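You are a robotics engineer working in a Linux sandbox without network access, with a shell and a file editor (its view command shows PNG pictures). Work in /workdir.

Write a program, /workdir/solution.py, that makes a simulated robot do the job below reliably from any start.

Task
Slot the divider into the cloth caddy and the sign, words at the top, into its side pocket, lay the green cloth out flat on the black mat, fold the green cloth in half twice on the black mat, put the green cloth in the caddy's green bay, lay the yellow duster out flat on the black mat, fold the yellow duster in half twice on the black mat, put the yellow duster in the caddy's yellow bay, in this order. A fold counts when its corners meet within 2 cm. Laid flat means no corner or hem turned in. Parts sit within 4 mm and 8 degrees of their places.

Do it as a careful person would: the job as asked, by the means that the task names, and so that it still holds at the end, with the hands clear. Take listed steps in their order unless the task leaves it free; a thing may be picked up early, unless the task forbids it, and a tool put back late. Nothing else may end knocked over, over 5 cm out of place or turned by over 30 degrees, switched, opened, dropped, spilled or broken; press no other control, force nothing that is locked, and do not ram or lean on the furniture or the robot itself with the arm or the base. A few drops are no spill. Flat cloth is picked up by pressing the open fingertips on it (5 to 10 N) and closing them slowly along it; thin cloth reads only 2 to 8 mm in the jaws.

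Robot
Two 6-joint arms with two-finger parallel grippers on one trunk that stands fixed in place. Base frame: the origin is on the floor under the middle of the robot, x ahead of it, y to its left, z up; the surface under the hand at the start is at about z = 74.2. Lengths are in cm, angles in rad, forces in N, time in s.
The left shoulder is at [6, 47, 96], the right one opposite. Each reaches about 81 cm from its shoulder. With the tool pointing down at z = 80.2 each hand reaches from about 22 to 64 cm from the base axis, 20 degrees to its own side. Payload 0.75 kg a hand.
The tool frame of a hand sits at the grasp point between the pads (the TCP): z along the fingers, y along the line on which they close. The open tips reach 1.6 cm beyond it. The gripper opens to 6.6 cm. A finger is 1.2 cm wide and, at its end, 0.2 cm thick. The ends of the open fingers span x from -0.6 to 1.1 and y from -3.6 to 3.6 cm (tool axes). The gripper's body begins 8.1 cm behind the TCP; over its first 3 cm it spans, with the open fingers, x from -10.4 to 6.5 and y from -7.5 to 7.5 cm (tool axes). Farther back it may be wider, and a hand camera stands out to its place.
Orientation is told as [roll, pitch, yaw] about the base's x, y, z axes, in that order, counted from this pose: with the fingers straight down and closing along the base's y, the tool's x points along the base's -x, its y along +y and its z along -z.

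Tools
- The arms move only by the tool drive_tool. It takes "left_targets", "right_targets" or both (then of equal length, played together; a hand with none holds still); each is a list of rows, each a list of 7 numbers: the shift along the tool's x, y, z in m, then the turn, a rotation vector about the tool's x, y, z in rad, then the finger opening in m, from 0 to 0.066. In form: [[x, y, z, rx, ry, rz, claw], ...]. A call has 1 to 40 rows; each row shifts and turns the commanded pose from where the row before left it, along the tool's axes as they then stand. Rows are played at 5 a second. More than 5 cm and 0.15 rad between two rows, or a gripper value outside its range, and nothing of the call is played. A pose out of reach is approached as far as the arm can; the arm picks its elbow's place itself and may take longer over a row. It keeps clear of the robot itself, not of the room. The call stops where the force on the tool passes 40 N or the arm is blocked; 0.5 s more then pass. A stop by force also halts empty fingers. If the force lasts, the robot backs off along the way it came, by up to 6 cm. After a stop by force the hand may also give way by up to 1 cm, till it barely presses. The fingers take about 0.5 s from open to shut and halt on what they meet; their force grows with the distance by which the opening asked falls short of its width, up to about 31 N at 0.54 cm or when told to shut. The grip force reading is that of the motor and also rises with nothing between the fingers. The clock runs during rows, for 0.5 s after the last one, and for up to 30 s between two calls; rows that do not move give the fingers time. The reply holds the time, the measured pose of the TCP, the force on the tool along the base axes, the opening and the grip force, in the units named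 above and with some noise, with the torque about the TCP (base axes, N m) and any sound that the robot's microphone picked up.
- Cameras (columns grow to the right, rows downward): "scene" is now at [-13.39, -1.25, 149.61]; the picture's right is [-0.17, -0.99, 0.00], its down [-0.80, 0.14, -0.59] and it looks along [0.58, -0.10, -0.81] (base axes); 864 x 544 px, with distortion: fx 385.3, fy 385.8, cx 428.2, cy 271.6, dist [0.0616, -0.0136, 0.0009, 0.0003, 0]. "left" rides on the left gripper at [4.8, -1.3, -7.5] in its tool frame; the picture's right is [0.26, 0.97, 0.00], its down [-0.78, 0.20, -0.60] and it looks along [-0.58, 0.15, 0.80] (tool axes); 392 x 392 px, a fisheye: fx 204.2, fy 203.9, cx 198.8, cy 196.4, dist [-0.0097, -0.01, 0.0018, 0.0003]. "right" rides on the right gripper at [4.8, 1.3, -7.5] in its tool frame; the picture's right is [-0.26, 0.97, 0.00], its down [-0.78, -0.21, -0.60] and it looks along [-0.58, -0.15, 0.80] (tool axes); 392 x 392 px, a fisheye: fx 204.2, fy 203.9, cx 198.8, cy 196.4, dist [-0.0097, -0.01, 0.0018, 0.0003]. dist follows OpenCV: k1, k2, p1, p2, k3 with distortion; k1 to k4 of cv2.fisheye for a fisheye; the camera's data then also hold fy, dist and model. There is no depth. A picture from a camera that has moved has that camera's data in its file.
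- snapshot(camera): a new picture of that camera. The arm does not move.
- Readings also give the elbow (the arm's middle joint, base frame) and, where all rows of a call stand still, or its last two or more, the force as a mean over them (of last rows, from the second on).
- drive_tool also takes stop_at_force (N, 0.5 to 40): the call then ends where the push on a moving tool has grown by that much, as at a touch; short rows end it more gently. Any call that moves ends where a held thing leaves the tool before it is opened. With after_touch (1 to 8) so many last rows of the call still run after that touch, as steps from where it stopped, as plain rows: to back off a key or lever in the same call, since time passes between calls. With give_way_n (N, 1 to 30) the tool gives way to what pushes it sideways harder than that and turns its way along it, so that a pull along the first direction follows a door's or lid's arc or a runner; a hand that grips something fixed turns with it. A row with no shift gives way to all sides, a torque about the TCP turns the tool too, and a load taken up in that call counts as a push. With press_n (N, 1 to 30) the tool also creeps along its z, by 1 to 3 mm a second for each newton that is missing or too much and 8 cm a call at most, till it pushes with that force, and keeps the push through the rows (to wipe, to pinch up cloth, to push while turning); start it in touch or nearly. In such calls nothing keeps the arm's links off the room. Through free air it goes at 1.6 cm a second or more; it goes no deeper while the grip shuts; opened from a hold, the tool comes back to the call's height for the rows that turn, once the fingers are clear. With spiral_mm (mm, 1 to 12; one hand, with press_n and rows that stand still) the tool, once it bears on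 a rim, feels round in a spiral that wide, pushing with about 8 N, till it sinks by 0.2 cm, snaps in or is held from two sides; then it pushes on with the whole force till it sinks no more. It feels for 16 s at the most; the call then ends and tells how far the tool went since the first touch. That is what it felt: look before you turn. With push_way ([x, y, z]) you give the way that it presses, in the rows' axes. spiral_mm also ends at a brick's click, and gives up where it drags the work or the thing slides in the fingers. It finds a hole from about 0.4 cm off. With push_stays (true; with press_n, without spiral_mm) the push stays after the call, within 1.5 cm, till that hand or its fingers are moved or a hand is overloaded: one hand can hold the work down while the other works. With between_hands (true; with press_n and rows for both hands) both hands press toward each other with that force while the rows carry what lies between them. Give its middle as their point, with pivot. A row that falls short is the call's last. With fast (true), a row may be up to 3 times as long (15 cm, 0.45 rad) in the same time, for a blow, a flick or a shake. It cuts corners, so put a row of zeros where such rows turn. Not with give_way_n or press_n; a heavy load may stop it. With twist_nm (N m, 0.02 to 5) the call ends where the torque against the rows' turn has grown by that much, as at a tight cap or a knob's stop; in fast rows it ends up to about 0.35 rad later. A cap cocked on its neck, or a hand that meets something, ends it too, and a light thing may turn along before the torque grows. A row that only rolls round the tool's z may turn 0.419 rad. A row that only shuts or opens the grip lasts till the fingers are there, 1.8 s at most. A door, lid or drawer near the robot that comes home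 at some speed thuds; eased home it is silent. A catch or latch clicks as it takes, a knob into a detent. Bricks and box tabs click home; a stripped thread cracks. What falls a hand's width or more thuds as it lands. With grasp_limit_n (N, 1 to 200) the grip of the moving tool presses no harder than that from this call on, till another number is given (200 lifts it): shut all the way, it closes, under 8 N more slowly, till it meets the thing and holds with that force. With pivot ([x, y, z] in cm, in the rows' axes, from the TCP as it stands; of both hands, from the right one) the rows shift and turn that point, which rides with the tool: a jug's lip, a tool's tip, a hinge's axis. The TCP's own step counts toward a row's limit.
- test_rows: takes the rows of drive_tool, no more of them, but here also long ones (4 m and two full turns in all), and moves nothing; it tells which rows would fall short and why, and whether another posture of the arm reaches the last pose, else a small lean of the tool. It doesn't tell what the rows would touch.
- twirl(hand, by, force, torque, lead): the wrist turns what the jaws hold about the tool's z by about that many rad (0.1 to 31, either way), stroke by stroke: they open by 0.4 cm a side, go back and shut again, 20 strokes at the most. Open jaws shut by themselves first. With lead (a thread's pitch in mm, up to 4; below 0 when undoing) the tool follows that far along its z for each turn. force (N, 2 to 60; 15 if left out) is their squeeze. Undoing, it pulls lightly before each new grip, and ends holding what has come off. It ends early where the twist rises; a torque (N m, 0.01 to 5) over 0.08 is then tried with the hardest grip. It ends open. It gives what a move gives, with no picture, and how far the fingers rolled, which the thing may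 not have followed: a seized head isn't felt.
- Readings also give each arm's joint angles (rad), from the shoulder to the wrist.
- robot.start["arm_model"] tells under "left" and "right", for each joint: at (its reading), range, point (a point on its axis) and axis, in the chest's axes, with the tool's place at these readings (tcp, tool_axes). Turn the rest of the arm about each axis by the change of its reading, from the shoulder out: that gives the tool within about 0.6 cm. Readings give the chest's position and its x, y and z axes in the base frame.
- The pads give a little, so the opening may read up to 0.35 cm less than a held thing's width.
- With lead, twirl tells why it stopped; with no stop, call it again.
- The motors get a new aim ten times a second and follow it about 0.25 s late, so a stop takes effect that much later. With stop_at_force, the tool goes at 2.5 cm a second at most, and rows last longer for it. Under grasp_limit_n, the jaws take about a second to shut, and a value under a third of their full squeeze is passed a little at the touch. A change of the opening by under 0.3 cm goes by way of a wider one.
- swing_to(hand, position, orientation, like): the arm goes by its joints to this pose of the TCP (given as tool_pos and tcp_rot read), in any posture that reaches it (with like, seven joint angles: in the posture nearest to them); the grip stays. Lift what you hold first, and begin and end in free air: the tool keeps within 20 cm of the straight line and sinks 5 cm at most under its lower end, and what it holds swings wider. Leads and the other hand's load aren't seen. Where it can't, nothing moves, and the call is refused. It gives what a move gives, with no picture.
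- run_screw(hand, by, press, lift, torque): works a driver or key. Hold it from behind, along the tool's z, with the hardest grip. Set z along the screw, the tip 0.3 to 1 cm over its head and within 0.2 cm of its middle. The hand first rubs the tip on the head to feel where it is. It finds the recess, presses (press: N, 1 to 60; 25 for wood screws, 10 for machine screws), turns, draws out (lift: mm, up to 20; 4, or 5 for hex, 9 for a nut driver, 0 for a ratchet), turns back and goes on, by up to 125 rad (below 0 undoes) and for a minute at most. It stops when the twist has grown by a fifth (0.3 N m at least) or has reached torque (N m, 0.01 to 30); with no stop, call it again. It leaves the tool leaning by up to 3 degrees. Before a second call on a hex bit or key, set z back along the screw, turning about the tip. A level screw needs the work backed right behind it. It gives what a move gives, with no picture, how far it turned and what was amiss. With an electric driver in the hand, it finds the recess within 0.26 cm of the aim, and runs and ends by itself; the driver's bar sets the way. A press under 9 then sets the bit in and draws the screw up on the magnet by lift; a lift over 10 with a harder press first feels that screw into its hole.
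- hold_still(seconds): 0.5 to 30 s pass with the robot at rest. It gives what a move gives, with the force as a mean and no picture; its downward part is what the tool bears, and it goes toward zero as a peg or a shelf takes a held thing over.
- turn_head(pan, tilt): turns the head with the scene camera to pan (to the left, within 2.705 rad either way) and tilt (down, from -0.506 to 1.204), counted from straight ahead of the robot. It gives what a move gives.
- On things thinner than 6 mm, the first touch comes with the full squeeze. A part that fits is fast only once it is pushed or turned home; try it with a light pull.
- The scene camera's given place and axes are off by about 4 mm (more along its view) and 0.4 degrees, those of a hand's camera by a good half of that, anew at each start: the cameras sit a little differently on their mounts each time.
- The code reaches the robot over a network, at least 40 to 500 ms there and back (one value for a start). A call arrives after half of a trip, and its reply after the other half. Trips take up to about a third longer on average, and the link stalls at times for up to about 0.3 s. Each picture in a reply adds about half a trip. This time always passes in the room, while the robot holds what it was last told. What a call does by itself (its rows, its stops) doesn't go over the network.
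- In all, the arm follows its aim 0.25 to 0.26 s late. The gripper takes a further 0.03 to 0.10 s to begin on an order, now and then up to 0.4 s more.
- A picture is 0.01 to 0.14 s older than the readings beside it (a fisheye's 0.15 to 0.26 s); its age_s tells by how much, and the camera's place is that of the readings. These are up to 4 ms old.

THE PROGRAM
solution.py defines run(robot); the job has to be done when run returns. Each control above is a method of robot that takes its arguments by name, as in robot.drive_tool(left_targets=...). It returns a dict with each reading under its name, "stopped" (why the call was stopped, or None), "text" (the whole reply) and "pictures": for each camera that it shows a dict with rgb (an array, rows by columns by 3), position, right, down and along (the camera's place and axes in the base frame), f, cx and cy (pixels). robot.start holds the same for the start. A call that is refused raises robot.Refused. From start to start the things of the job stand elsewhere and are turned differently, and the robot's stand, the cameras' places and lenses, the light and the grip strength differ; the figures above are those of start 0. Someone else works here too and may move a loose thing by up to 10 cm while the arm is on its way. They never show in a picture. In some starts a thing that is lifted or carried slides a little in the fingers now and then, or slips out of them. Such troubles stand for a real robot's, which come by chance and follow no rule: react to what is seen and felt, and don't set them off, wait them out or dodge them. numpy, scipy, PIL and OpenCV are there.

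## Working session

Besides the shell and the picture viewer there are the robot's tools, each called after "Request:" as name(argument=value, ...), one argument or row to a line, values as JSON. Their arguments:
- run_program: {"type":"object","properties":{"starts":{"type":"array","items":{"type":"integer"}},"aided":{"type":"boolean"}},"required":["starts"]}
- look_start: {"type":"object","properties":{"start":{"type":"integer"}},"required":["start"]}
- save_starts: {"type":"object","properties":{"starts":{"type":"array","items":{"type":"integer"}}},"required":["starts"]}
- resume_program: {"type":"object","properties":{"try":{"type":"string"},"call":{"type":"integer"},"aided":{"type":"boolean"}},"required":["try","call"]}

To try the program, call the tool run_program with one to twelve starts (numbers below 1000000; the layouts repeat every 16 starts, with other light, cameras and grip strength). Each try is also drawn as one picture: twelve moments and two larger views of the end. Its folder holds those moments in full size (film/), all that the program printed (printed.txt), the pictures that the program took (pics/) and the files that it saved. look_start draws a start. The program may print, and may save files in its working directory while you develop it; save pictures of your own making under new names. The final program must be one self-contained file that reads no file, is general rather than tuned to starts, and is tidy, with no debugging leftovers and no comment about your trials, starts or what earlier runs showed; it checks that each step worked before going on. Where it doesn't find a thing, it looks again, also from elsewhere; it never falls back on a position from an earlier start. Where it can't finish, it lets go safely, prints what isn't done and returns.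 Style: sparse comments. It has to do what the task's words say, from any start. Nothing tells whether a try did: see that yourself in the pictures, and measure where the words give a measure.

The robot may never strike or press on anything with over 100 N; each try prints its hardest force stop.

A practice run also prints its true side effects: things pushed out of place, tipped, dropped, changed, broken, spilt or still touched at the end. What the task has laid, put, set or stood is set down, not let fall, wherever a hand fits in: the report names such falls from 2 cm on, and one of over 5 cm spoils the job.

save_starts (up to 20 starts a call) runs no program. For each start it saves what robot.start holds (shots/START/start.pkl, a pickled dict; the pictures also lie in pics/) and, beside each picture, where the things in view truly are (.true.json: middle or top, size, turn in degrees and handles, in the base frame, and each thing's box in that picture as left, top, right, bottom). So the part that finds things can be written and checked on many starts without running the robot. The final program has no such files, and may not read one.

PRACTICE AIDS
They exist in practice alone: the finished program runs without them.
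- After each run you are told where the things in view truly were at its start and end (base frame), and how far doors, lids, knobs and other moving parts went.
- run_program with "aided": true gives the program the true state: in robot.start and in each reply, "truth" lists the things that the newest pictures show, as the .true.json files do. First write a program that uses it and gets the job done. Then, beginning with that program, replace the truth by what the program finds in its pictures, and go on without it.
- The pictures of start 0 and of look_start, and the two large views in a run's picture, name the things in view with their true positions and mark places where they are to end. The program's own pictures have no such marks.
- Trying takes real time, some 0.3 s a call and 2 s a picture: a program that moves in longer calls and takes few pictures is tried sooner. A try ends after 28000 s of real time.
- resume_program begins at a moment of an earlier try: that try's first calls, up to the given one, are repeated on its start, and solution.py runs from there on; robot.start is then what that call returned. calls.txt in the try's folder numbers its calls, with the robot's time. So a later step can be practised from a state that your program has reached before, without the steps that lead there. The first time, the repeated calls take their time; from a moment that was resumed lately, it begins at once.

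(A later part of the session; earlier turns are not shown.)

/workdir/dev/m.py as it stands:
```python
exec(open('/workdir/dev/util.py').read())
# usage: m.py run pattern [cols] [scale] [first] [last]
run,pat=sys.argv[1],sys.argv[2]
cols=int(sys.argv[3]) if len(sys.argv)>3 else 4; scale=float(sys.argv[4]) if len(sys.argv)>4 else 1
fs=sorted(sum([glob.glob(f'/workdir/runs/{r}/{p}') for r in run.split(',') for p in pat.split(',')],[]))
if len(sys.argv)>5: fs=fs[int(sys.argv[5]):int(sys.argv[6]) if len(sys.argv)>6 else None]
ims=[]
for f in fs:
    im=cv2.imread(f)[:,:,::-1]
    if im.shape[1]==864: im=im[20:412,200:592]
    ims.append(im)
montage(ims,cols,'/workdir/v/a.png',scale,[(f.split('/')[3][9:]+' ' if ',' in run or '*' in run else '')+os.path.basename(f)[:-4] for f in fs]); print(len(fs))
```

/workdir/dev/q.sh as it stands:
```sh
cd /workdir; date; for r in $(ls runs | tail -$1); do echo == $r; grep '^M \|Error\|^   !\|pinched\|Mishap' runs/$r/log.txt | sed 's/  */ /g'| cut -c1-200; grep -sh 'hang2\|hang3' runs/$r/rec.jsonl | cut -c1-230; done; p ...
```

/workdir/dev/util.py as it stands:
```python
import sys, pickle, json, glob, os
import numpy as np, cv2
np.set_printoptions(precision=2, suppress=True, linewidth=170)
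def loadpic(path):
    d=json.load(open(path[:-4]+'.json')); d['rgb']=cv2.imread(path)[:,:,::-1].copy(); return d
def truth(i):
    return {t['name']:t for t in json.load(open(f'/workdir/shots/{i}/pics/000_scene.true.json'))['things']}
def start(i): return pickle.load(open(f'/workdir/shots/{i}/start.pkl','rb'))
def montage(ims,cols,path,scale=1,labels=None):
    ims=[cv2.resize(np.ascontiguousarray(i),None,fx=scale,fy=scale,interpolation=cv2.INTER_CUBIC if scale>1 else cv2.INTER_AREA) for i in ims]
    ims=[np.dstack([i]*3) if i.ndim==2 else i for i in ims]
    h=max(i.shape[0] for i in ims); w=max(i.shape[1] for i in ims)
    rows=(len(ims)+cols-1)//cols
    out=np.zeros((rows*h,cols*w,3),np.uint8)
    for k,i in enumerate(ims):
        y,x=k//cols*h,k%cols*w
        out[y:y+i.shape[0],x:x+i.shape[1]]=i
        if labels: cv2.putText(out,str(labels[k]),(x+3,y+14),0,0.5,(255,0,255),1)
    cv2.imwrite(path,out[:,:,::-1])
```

```bash
cd /workdir && bash dev/q.sh 3 'd*_s_*.png' 6 0.9
```

```text
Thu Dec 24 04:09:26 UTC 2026
== 077_start68
M VARIANT 036_start68 200 inset=1.3 slk=0.7 gap=2.7
M g f1 201 t326 WORST 0.8 [-0.3 -0.3 0.7] [-0.2 -0.1 0.6] box [15.2 28.1] at [-16. -1.6]
M leans [0.55, 0.0] gap 2.8 tips [32. -8.6] [42.6 -8.9]
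M start 202 w [4.5, 4.47] [31.9 6. 1. ] [32.2 6.3 0.3] [ 31.2 -21.3 0.3] [ 31. -21.4 0.9] tips [36.6 35.8 20.5] [ 36.5 -35.8 19.9] span 71.6
M touch 214 w [6.4, 6.28] [31.7 5.8 1. ] [31.9 6.1 0.3] [ 31. -21.5 0.3] [ 30.9 -21.6 0.8] tips [31.9 -8.7 0.9] [42.6 -8.8 0.8] span 10.7
 ! 216 346.0 ['stopped in row 4 (left hand): the held thing left the tool; the commanded pose is now the measured one']
M nip 219 w [1.05, 1.18] [31.4 3.5 0.9] [31.5 3.8 0.3] [ 29.5 -18.9 0.3] [ 29.1 -18.5 0.8] tips [31.9 -8.3 0.7] [42.1 -9.6 0.6] span 10.3
M lifted 223 w [0.85, 1.05] [30.2 -8.3 4.1] [ 30.5 -10. 3.1] [30.6 -9.9 4.6] [ 30.1 -11. 5.3] tips [32. -8.9 15.9] [41.7 -9.4 15.9] span 9.7
M hang 227 w [0.82, 0.97] [19.8 2.5 5. ] [18. 1.9 3.9] [18.1 2.2 5.8] [18. 3.1 6.8] tips [20.3 0.5 16.9] [20.8 -9.3 16. ] span 9.8
M laid 230 w [0.8, 0.95] [32.5 1.8 0.3] [30.7 0.8 1. ] [32. 0.7 1.4] [32. 1.6 1.7] tips [43. 0.4 2.9] [43.4 -9.1 2.6] span 9.4
M g f2 233 t374 XY 2.0 3d 2.1 [-1.7 -1. 0.8] [-0.5 -1.1 1.2] [-0.2 -0.3 1.5] box [14.8 16.3] at [-15.8 7.2]
== 078_start68
M VARIANT 036_start68 200 inset=2.5 far=1.3 slk=0.7 gap=2.5
M g f1 201 t326 WORST 0.8 [-0.3 -0.3 0.7] [-0.2 -0.1 0.6] box [15.2 28.1] at [-16. -1.6]
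M leans [0.55, 0.0] gap 2.7 tips [33.2 -8.6] [43.6 -8.9]
M start 202 w [4.5, 4.47] [31.9 6. 1. ] [32.2 6.3 0.3] [ 31.2 -21.3 0.3] [ 31. -21.4 0.9] tips [36.6 35.8 20.5] [ 36.5 -35.8 19.9] span 71.6
M touch 214 w [6.4, 6.28] [31.9 6. 1. ] [32.1 6.3 0.3] [ 30.8 -21.1 0.3] [ 30.7 -21.2 0.8] tips [33.1 -8.7 0.9] [43.5 -8.8 0.8] span 10.5
M nip 217 w [0.95, 0.93] [31.5 3.6 1. ] [31.5 3.8 0.3] [ 30.4 -18.5 0.3] [ 30.2 -18.6 0.8] tips [33.1 -8.8 0.8] [43.3 -9.1 0.5] span 10.3
M lifted 221 w [0.85, 0.82] [31.2 -6.7 2.7] [32.2 -7. 0.7] [32.4 -8.2 3.1] [31. -8.8 4.7] tips [33.3 -8.5 14.9] [42.9 -9.3 15.2] span 9.6
M hang 225 w [0.88, 0.78] [20.3 3.3 3.5] [19.4 2. 1.5] [19.6 1.8 4. ] [18.8 2.7 5.1] tips [20.5 1. 15.8] [20.9 -9.1 15.7] span 10.1
M laid 228 w [0.85, 0.8] [32.1 3. 0.3] [29.8 1.6 1. ] [31.7 1.4 1.5] [32.4 2.5 1.8] tips [43.1 0.8 2.1] [43.4 -8.9 2. ] span 9.7
M g f2 231 t370 XY 2.7 3d 2.8 [-2.3 -1.4 0.8] [-0.4 -1.6 1.2] [ 0.1 -0.7 1.6] box [15.2 17. ] at [-16.8 8. ]
== 079_start68
M VARIANT 036_start68 200 inset=2.5 far=1.3 slk=0.7 sq=0.15 gap=2.5
M g f1 201 t326 WORST 0.8 [-0.3 -0.3 0.7] [-0.2 -0.1 0.6] box [15.2 28.1] at [-16. -1.6]
M leans [0.55, 0.0] gap 2.7 tips [33.2 -8.6] [43.6 -8.9]
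M start 202 w [4.5, 4.47] [31.9 6. 1. ] [32.2 6.3 0.3] [ 31.2 -21.3 0.3] [ 31. -21.4 0.9] tips [36.6 35.8 20.5] [ 36.5 -35.8 19.9] span 71.6
M touch 216 w [6.4, 6.28] [31.8 5.9 1. ] [32.1 6.3 0.3] [ 30.5 -21.1 0.3] [ 30.4 -21.2 0.8] tips [32.9 -8.8 1. ] [43.5 -8.8 0.7] span 10.5
 ! 218 347.7 ['stopped in row 3 (left hand): the held thing left the tool; the commanded pose is now the measured one']
M nip 221 w [1.2, 1.12] [31.7 3.7 1. ] [31.8 3.9 0.3] [ 29.3 -17.9 0.3] [ 29.1 -17.9 0.8] tips [32.9 -8.5 0.8] [43.1 -9.4 0.5] span 10.2
M lifted 225 w [1.2, 1.2] [30.5 -7.9 3.9] [30.5 -9.2 2.9] [29.9 -8.9 5.7] [ 29.4 -10.1 6.3] tips [33.3 -8.7 16. ] [42.8 -9.5 15.7] span 9.5
M hang 229 w [1.18, 1.05] [20.3 3.8 4.8] [19.1 3.3 3.6] [19.4 3.9 6.4] [18. 4.5 7.2] tips [20.6 0.7 16.9] [20.8 -9.4 16. ] span 10.2
M laid 232 w [1.15, 1.05] [32.2 2.7 0.3] [30.7 1.9 1.2] [32.8 2.9 1.3] [32.8 3.3 1.8] tips [43.1 0.6 3. ] [43.5 -9.2 2.5] span 9.8
M g f2 235 t375 XY 2.5 3d 2.6 [-1.5 -0.7 1. ] [0.6 0.3 1. ] [0.7 0.5 1.5] box [14.7 16.5] at [-15.6 8.7]
18
```

View /workdir/v/a.png

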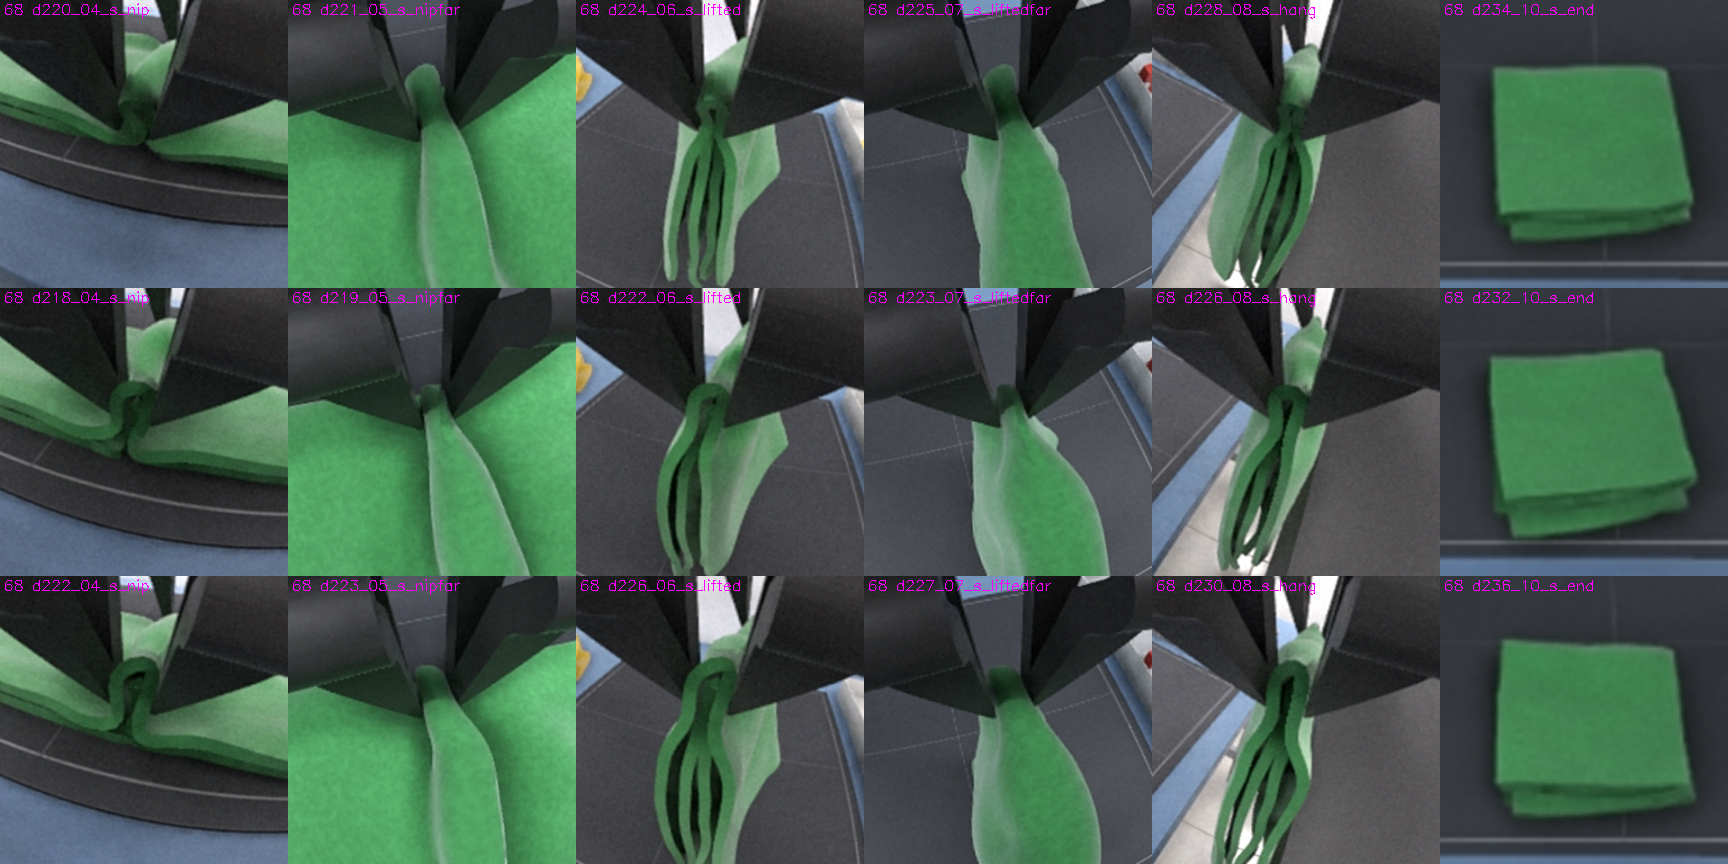

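```bash
cd /workdir && python - <<'E'
import glob,cv2,numpy as np,json
np.set_printoptions(precision=1,suppress=True,linewidth=200)
rows=[]
for s in (74,76,78,82):
    r=[]
    for t in ('re1','re2','hang3','laid3','above'):
        f=sorted(glob.glob(f'runs/050_start{s}/d*_{t}.png')); f=f[0] if t!='above' else f[-1]; im=cv2.imread(f)
        if t in('hang3','laid3'): im=im[60:280,100:320]
        r.append(cv2.resize(im,(360,360),interpolation=cv2.INTER_CUBIC))
    rows.append(np.hstack(r))
    R=[json.loads(l) for l in open(f'runs/050_start{s}/rec.jsonl')]
    i=[k for k,d in enumerate(R) if d['tag']=='hang3'][0]; k=np.argsort(np.array(R[i-1]['c'])[:,2]); print(s)
    for e in R[i-1:i+3]: print('  %-6s'%e['tag'],*(np.array(e['c'])[k]-[0,0,74.2]),'tip',np.array(e['tips'][1])-[0,0,74.2],e['w'][1])
cv2.imwrite('v/a.png',np.vstack(rows))
E
```

```text
74
  f2h    [33.5  3.   0.6] [31.8  1.9  1.1] [31.7  0.2  1.3] [32.5  1.4  3.2] tip [ 33.9 -11.7  17.7] 6.6
  hang3  [ 42.  -22.1   2.4] [ 41.3 -21.4   1.4] [ 40.3 -21.6   3.3] [ 40.6 -18.9   4.4] tip [ 39.  -22.3  15.9] 0.76
  laid3  [ 43.3 -29.9   0.7] [ 42.7 -28.2   1.6] [ 41.1 -29.1   1.6] [ 41.8 -29.4   3.3] tip [ 38.9 -41.5   2.1] 0.76
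  stow   [ 43.3 -29.8   0.7] [ 42.7 -28.2   1.6] [ 41.2 -29.1   1.6] [ 41.9 -29.4   3.3] tip [ 30.5 -38.8  18. ] 6.6
76
  f2h    [31.5  1.   0.3] [30.7  1.1  0.8] [32.4  2.2  1.6] [30.8  0.7  1.9] tip [ 33.  -12.2  18. ] 6.56
  hang3  [ 40.  -23.4   1.2] [ 39.7 -21.8   1.2] [ 40.9 -20.3   3.9] [ 38.6 -21.5   1.4] tip [ 38.1 -22.7  15.9] 0.73
  laid3  [ 40.6 -28.8   0.5] [ 40.8 -28.4   1.4] [ 41.3 -29.8   2. ] [ 39.3 -28.    2.2] tip [ 38.  -42.    2.5] 0.76
  stow   [ 40.6 -28.8   0.5] [ 40.8 -28.4   1.4] [ 41.5 -29.9   2. ] [ 39.4 -28.    2.2] tip [ 29.6 -39.   18.4] 6.59
78
  f2h    [30.9  1.2  0.8] [32.3  1.8  1.1] [29.7  0.2  1.1] [29.5 -1.9  1.4] tip [ 32.3 -12.3  18.4] 6.57
  hang3  [ 39.6 -23.3   1.2] [ 42.1 -21.8   4.8] [ 39.5 -22.4   1.3] [ 38.6 -20.7   1.9] tip [ 38.6 -22.5  16.1] 0.72
  laid3  [ 41.  -28.4   0.8] [ 44.1 -31.4   0.5] [ 41.1 -28.5   1.4] [ 40.5 -28.2   1.8] tip [ 38.6 -41.6   2.6] 0.72
  stow   [ 41.  -28.4   0.8] [ 44.2 -31.3   0.5] [ 41.2 -28.5   1.4] [ 40.5 -28.1   1.8] tip [ 30.2 -38.8  18.4] 6.6
82
  f2h    [31.6 -2.3  0.3] [30.2 -1.1  1.2] [31.   0.2  1.5] [31.4 -0.9  2.5] tip [33.3 -2.6 18.1] 6.58
  hang3  [ 32.9 -18.5   4.2] [ 31.3 -16.3   3.7] [ 31.3 -14.1   5.9] [ 29.5 -13.3   8.7] tip [ 39.3 -12.5  15.9] 0.77
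  laid3  [ 30.2 -22.9   4. ] [ 30.2 -20.8   3.7] [ 31.2 -22.1   2.9] [ 30.9 -23.8   4.7] tip [ 39.4 -32.    2.7] 0.77
  stow   [ 30.2 -23.    4. ] [ 30.2 -20.9   3.8] [ 31.2 -22.1   2.9] [ 30.8 -23.9   4.7] tip [ 31.9 -30.9  18.5] 6.61
```

View /workdir/v/a.png

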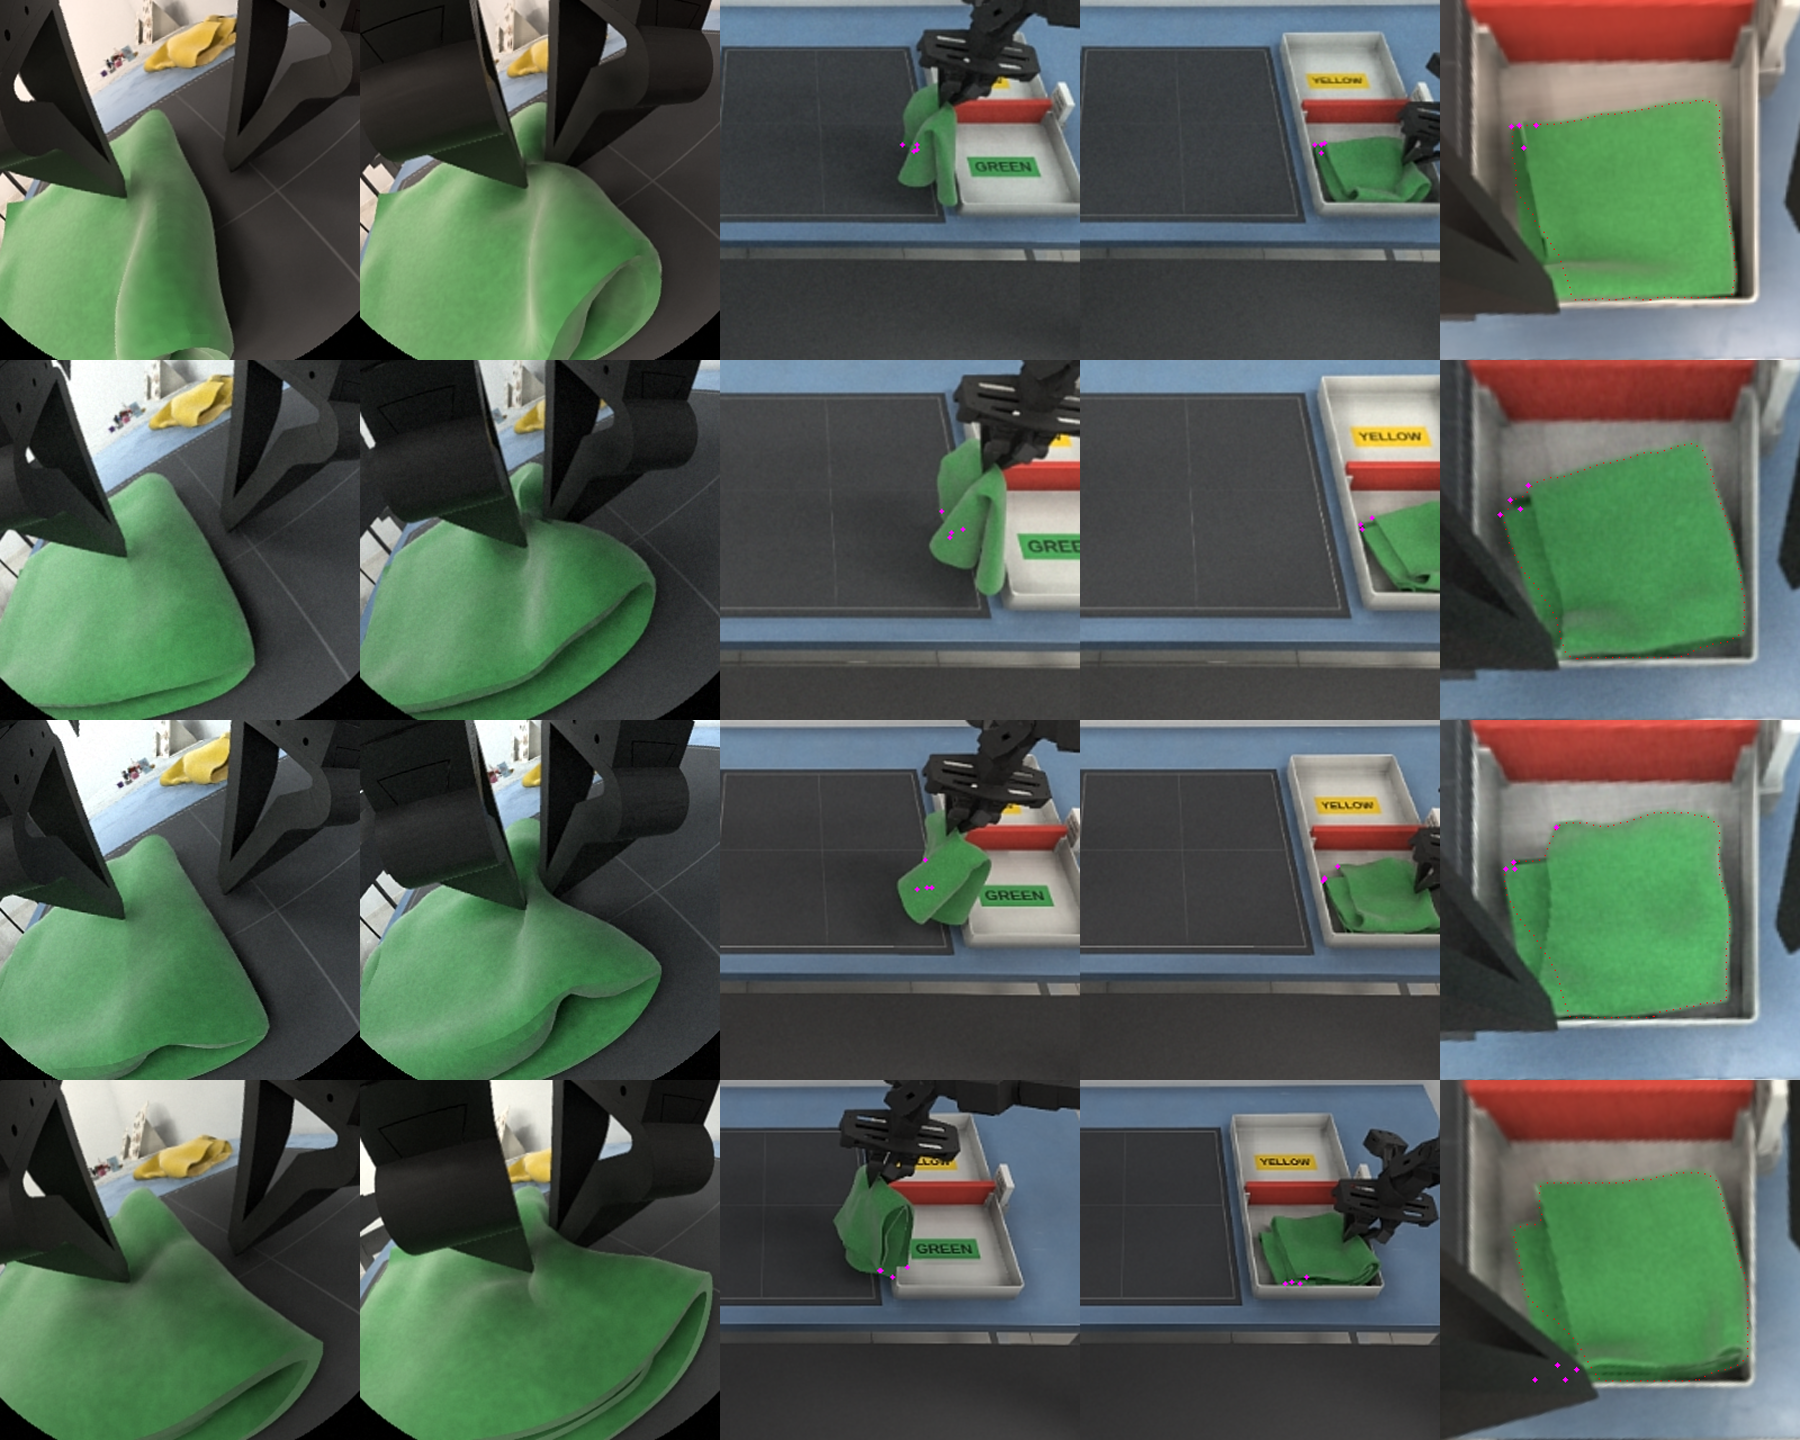

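```bash
cd /workdir && for r in runs/050*; do echo == $r; grep '^M . flat\|^M   short\|mishap\|AGAIN\|DONE\|Trouble\|Error' $r/log.txt | sed 's/  */ /g' | cut -c1-170 | head -12; done; cat dev/looks.py; cat dev/p_h.py; python dev/looks.py 050 75,79,81 y 10 0.55
```

```text
== runs/050_start74
M g flat0 137 t254 open 0.99 sides [26.8 27.5 27.9 27.7] z [0.7 0.3 0.3 1.3] box [28.2 28.5] at [-4.7 1.5]
M short [1.4 0.35 0.7 0.55]
M g flat0 162 t309 open 0.99 sides [27.5 27.4 26.9 26.4] z [0.5 0.9 0.6 1.3] box [28.2 28.7] at [-2.4 1. ]
M short [1.37 1.05 0.57 0.85]
M g flat1 178 t340 open 0.98 sides [26.9 27.5 26.7 27. ] z [0.6 0.9 0.8 1.4] box [28.6 28.8] at [-5. -1.6]
M short [0.71 1.61 0.41 1.37]
M mishap 224 the cloth is not where it was seen
M mishap 231 the cloth is not where it was seen
M DONE 475.8
== runs/050_start75
M y flat0 173 t352 open 0.97 sides [27.3 26.6 26. 26.6] z [0.4 0.1 1.3 0.1] box [27.8 27.9] at [-2.4 1.4]
M short [0.56 0.35 0.77 1.17]
M y flat0 201 t418 open 0.99 sides [27.4 26.9 26. 26.7] z [0.1 0.5 1.3 0.1] box [28. 28.3] at [-2.1 2.2]
M short [0.68 0.75 0.99 1.13]
M y flat0 228 t478 open 0.95 sides [27. 26.4 25. 27. ] z [0.5 0.8 1.3 0.1] box [27.9 27.9] at [-1.1 2.3]
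M short [0.56 0.37 1.81 1.16]
M y flat0 262 t550 open 0.95 sides [25.7 27.1 25.6 26. ] z [0.4 0.7 1.7 0.1] box [27.3 27.7] at [-4.4 1.4]
M short [1.35 0.34 1.11 1.44]
 f.work(); P('M DONE',ROBOT[0].time); h.rig.park(); DBG_note(f,'end'); measure(f,'stow')
 raise Trouble("it is not folded and in its bay")
<run_path>.Trouble: it is not folded and in its bay
== runs/050_start76
M mishap 163 the cloth slipped
M g flat0 170 t304 open 0.94 sides [27.7 27.3 26.8 24.9] z [0.3 0.1 0.4 0.5] box [27.8 28.1] at [-6.9 1.8]
M short [0.72 0.64 2.12 1.03]
M g flat0 206 t371 open 1.00 sides [26.7 27.3 27.8 27.1] z [0.3 0.3 0.5 0.6] box [28.2 28.2] at [-1.5 2.4]
M short [0.61 0.36 1.17 0.6 ]
M g flat1 215 t386 open 0.99 sides [27.2 27.3 27.5 27.3] z [0.3 0.3 0.5 0.6] box [28.1 28.9] at [0.4 4.6]
M short [0.67 1.09 0.48 0.94]
M DONE 498.8
== runs/050_start77
M y flat0 139 t255 open 0.96 sides [26.3 26.5 27.3 24.6] z [0.7 0.1 0.1 1.7] box [28. 28.1] at [-4.7 -1.7]
M short [0.96 0.6 2.09 0.8 ]
M y flat1 148 t270 open 0.98 sides [26.7 26.8 27.3 25.4] z [1. 0.1 0.1 1.7] box [28. 28.1] at [-2.3 0.8]
M short [0.93 0.47 1.07 0.71]
M mishap 198 the cloth is out of reach
M mishap 203 the cloth is out of reach
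M mishap 208 the cloth is out of reach
M AGAIN
 f.work(); P('M DONE',ROBOT[0].time); h.rig.park(); DBG_note(f,'end'); measure(f,'stow')
 raise Trouble("it is not folded and in its bay")
<run_path>.Trouble: it is not folded and in its bay
== runs/050_start78
M mishap 132 the cloth slipped
M g flat0 160 t285 open 0.99 sides [26.5 26.8 27.3 27.6] z [0.3 0.3 0.7 1.3] box [28.2 28.2] at [-4.7 1.8]
M short [0.97 0.3 0.37 1.36]
M g flat0 189 t343 open 0.99 sides [26.7 27.6 27.3 26.7] z [0.3 0.3 0.5 1.6] box [28.1 28.4] at [-1.6 1.4]
M short [1. 0.35 0.5 0.88]
 f.work(); P('M DONE',ROBOT[0].time); h.rig.park(); DBG_note(f,'end'); measure(f,'stow')
 raise Trouble("it is not folded and in its bay")
<run_path>.Trouble: it is not folded and in its bay
== runs/050_start79
M mishap 138 the cloth slipped
M mishap 154 the cloth slipped
M mishap 200 the cloth slipped
 f.work(); P('M DONE',ROBOT[0].time); h.rig.park(); DBG_note(f,'end'); measure(f,'stow')
 raise Trouble("it is not folded and in its bay")
<run_path>.Trouble: it is not folded and in its bay
== runs/050_start80
M mishap 131 the cloth slipped
M g flat0 153 t243 open 0.98 sides [26.2 27.5 27.7 25.8] z [0.3 0.3 0.5 1.7] box [28.1 28.4] at [-2.4 2.5]
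M short [0.74 0.45 1.29 0.7 ]
M g flat1 163 t260 open 1.00 sides [27. 27.7 27.6 27.2] z [0.3 0.3 0.6 1.3] box [28.5 28.8] at [-1.3 3.6]
M short [0.84 1. 0.29 0.86]
 f.work(); P('M DONE',ROBOT[0].time); h.rig.park(); DBG_note(f,'end'); measure(f,'stow')
 raise Trouble("it is not folded and in its bay")
<run_path>.Trouble: it is not folded and in its bay
== runs/050_start81
M y flat0 145 t310 open 0.95 sides [27.1 26.2 26.2 26.3] z [0.6 0.1 0.2 1.2] box [27.4 27.7] at [-4.5 1.4]
M short [1.6 0.32 0.42 0.44]
M y flat0 176 t376 open 0.97 sides [26. 26.7 27.1 26.1] z [1.2 0.1 0.2 1. ] box [27.7 28. ] at [-1.6 2.6]
M short [0.64 0.39 1.25 0.78]
M y flat0 204 t440 open 0.95 sides [26.7 25.1 25.6 23.9] z [1. 0.1 0.1 1.6] box [27.3 27.5] at [-4.2 1.5]
M short [ 2. -0.09 0.41 1.9 ]
M y flat0 235 t511 open 0.96 sides [25.5 26.4 27. 26. ] z [1.4 0.1 0.1 1.4] box [27.8 28. ] at [-1.7 1.9]
M short [0.84 0.22 1.53 1.25]
M y flat0 270 t591 open 0.98 sides [26.3 24.7 26.5 25.9] z [1.3 0.1 0.2 1.5] box [27.7 27.9] at [-4.4 1.4]
M short [1.84 0.14 0.99 1.15]
 f.work(); P('M DONE',ROBOT[0].time); h.rig.park(); DBG_note(f,'end'); measure(f,'stow')
 raise Trouble("it is not folded and in its bay")
== runs/050_start82
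M g flat0 158 t341 open 1.00 sides [27.6 27. 27.5 27.8] z [0.7 0.9 0.4 0.6] box [28.3 28.8] at [-4.2 -1.2]
M short [0.9 0.51 0.49 0.74]
 f.work(); P('M DONE',ROBOT[0].time); h.rig.park(); DBG_note(f,'end'); measure(f,'stow')
 raise Trouble("it is not folded and in its bay")
<run_path>.Trouble: it is not folded and in its bay
== runs/050_start83
M y flat0 205 t383 open 0.97 sides [26.3 26.9 26.8 24.2] z [1.1 0.1 1.6 0.6] box [27.5 27.7] at [-1.3 -1.2]
M short [0.89 1.29 1.1 1.5 ]
M y flat1 226 t416 open 0.97 sides [27. 26.9 26.8 24.9] z [1.1 0.2 1.7 0.7] box [27.7 27.7] at [-4.4 2.4]
M short [0.97 1.08 0.94 0.97]
M mishap 268 the cloth is out of reach
M mishap 273 the cloth is out of reach
M mishap 278 the cloth is out of reach
M AGAIN
 f.work(); P('M DONE',ROBOT[0].time); h.rig.park(); DBG_note(f,'end'); measure(f,'stow')
 raise Trouble("it is not folded and in its bay")
<run_path>.Trouble: it is not folded and in its bay
== runs/050_start84
M g flat0 146 t266 open 1.00 sides [27.5 27.5 27.2 27.3] z [0.5 0.3 0.8 1. ] box [28.3 28.7] at [-4. 1.]
M short [0.91 0.64 0.78 0.55]
M mishap 192 the cloth slipped
M AGAIN
M g flat0 251 t487 open 1.00 sides [27.2 27.6 27.8 26.7] z [0.3 0.5 0.3 0.3] box [28.4 28.6] at [-4.7 1.9]
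M short [1.23 0.26 1.01 0.86]
M g flat0 288 t564 open 1.00 sides [27.7 27.3 27.1 26.9] z [0.3 1.1 0.3 0.3] box [28.1 28.7] at [-2.2 2.4]
M short [0.52 0.44 0.94 1.13]
M g flat0 314 t622 open 1.00 sides [27.7 27.6 27.1 27.6] z [0.3 1.1 0.3 0.3] box [28.3 28.8] at [-2.4 2.6]
M short [ 0.86 -0.11 1.1 0.4 ]
 f.work(); P('M DONE',ROBOT[0].time); h.rig.park(); DBG_note(f,'end'); measure(f,'stow')
 raise Trouble("it is not folded and in its bay")
== runs/050_start85
M y flat0 193 t381 open 0.93 sides [25.3 26.9 26.3 25.9] z [0.8 0.4 1.5 1.5] box [27.5 28. ] at [-5.1 1.3]
M short [1.05 0.27 1.82 0.55]
 f.work(); P('M DONE',ROBOT[0].time); h.rig.park(); DBG_note(f,'end'); measure(f,'stow')
 raise Trouble("it is not folded and in its bay")
<run_path>.Trouble: it is not folded and in its bay
exec(open('/workdir/dev/util.py').read())
# usage: looks.py NNN starts(comma or *) colour(g|y|a) maxcols scale
import re
N,starts,col=sys.argv[1:4]; cols=int(sys.argv[4]); scale=float(sys.argv[5]); skip=int(sys.argv[6]) if len(sys.argv)>6 else 0
runs=sorted(glob.glob(f'/workdir/runs/{N}_*')) if starts=='*' else [f'/workdir/runs/{N}_start{s}' for s in starts.split(',')]
ims=[];labs=[]
for r in runs:
    row=[]
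    for f in sorted(glob.glob(r+'/d*look.png'),key=lambda f:int(re.findall(r'/d(\d+)_',f)[0])):
        im=cv2.imread(f)[:,:,::-1]; c=im[100:220,100:220].reshape(-1,3).astype(int)
        g=((c[:,1]>c[:,0]+30)&(c[:,1]>c[:,2]+30)).sum(); y=((c[:,0]>c[:,2]+60)&(c[:,1]>c[:,2]+60)).sum()
        if col=='a' or (col=='g')==(g>y): row.append((im,r.split('start')[1]+':'+re.findall(r'/d(\d+)_',f)[0]))
    row=row[skip:skip+cols]
    if not row: continue
    row+=[(np.zeros((320,320,3),np.uint8),'')]*(cols-len(row))
    ims+=[a for a,b in row]; labs+=[b for a,b in row]
montage(ims,cols,'/workdir/v/a.png',scale,labs)
@guarded
def run(robot):
    rig=Rig(robot); w=World(rig); rig.park(); w.survey(); w.calibrate(); f=Fitter(w); f.place(f.divider); f.place(f.sign)
    cloth(Hands(w),(GREEN,YELLOW)[START%2])
```

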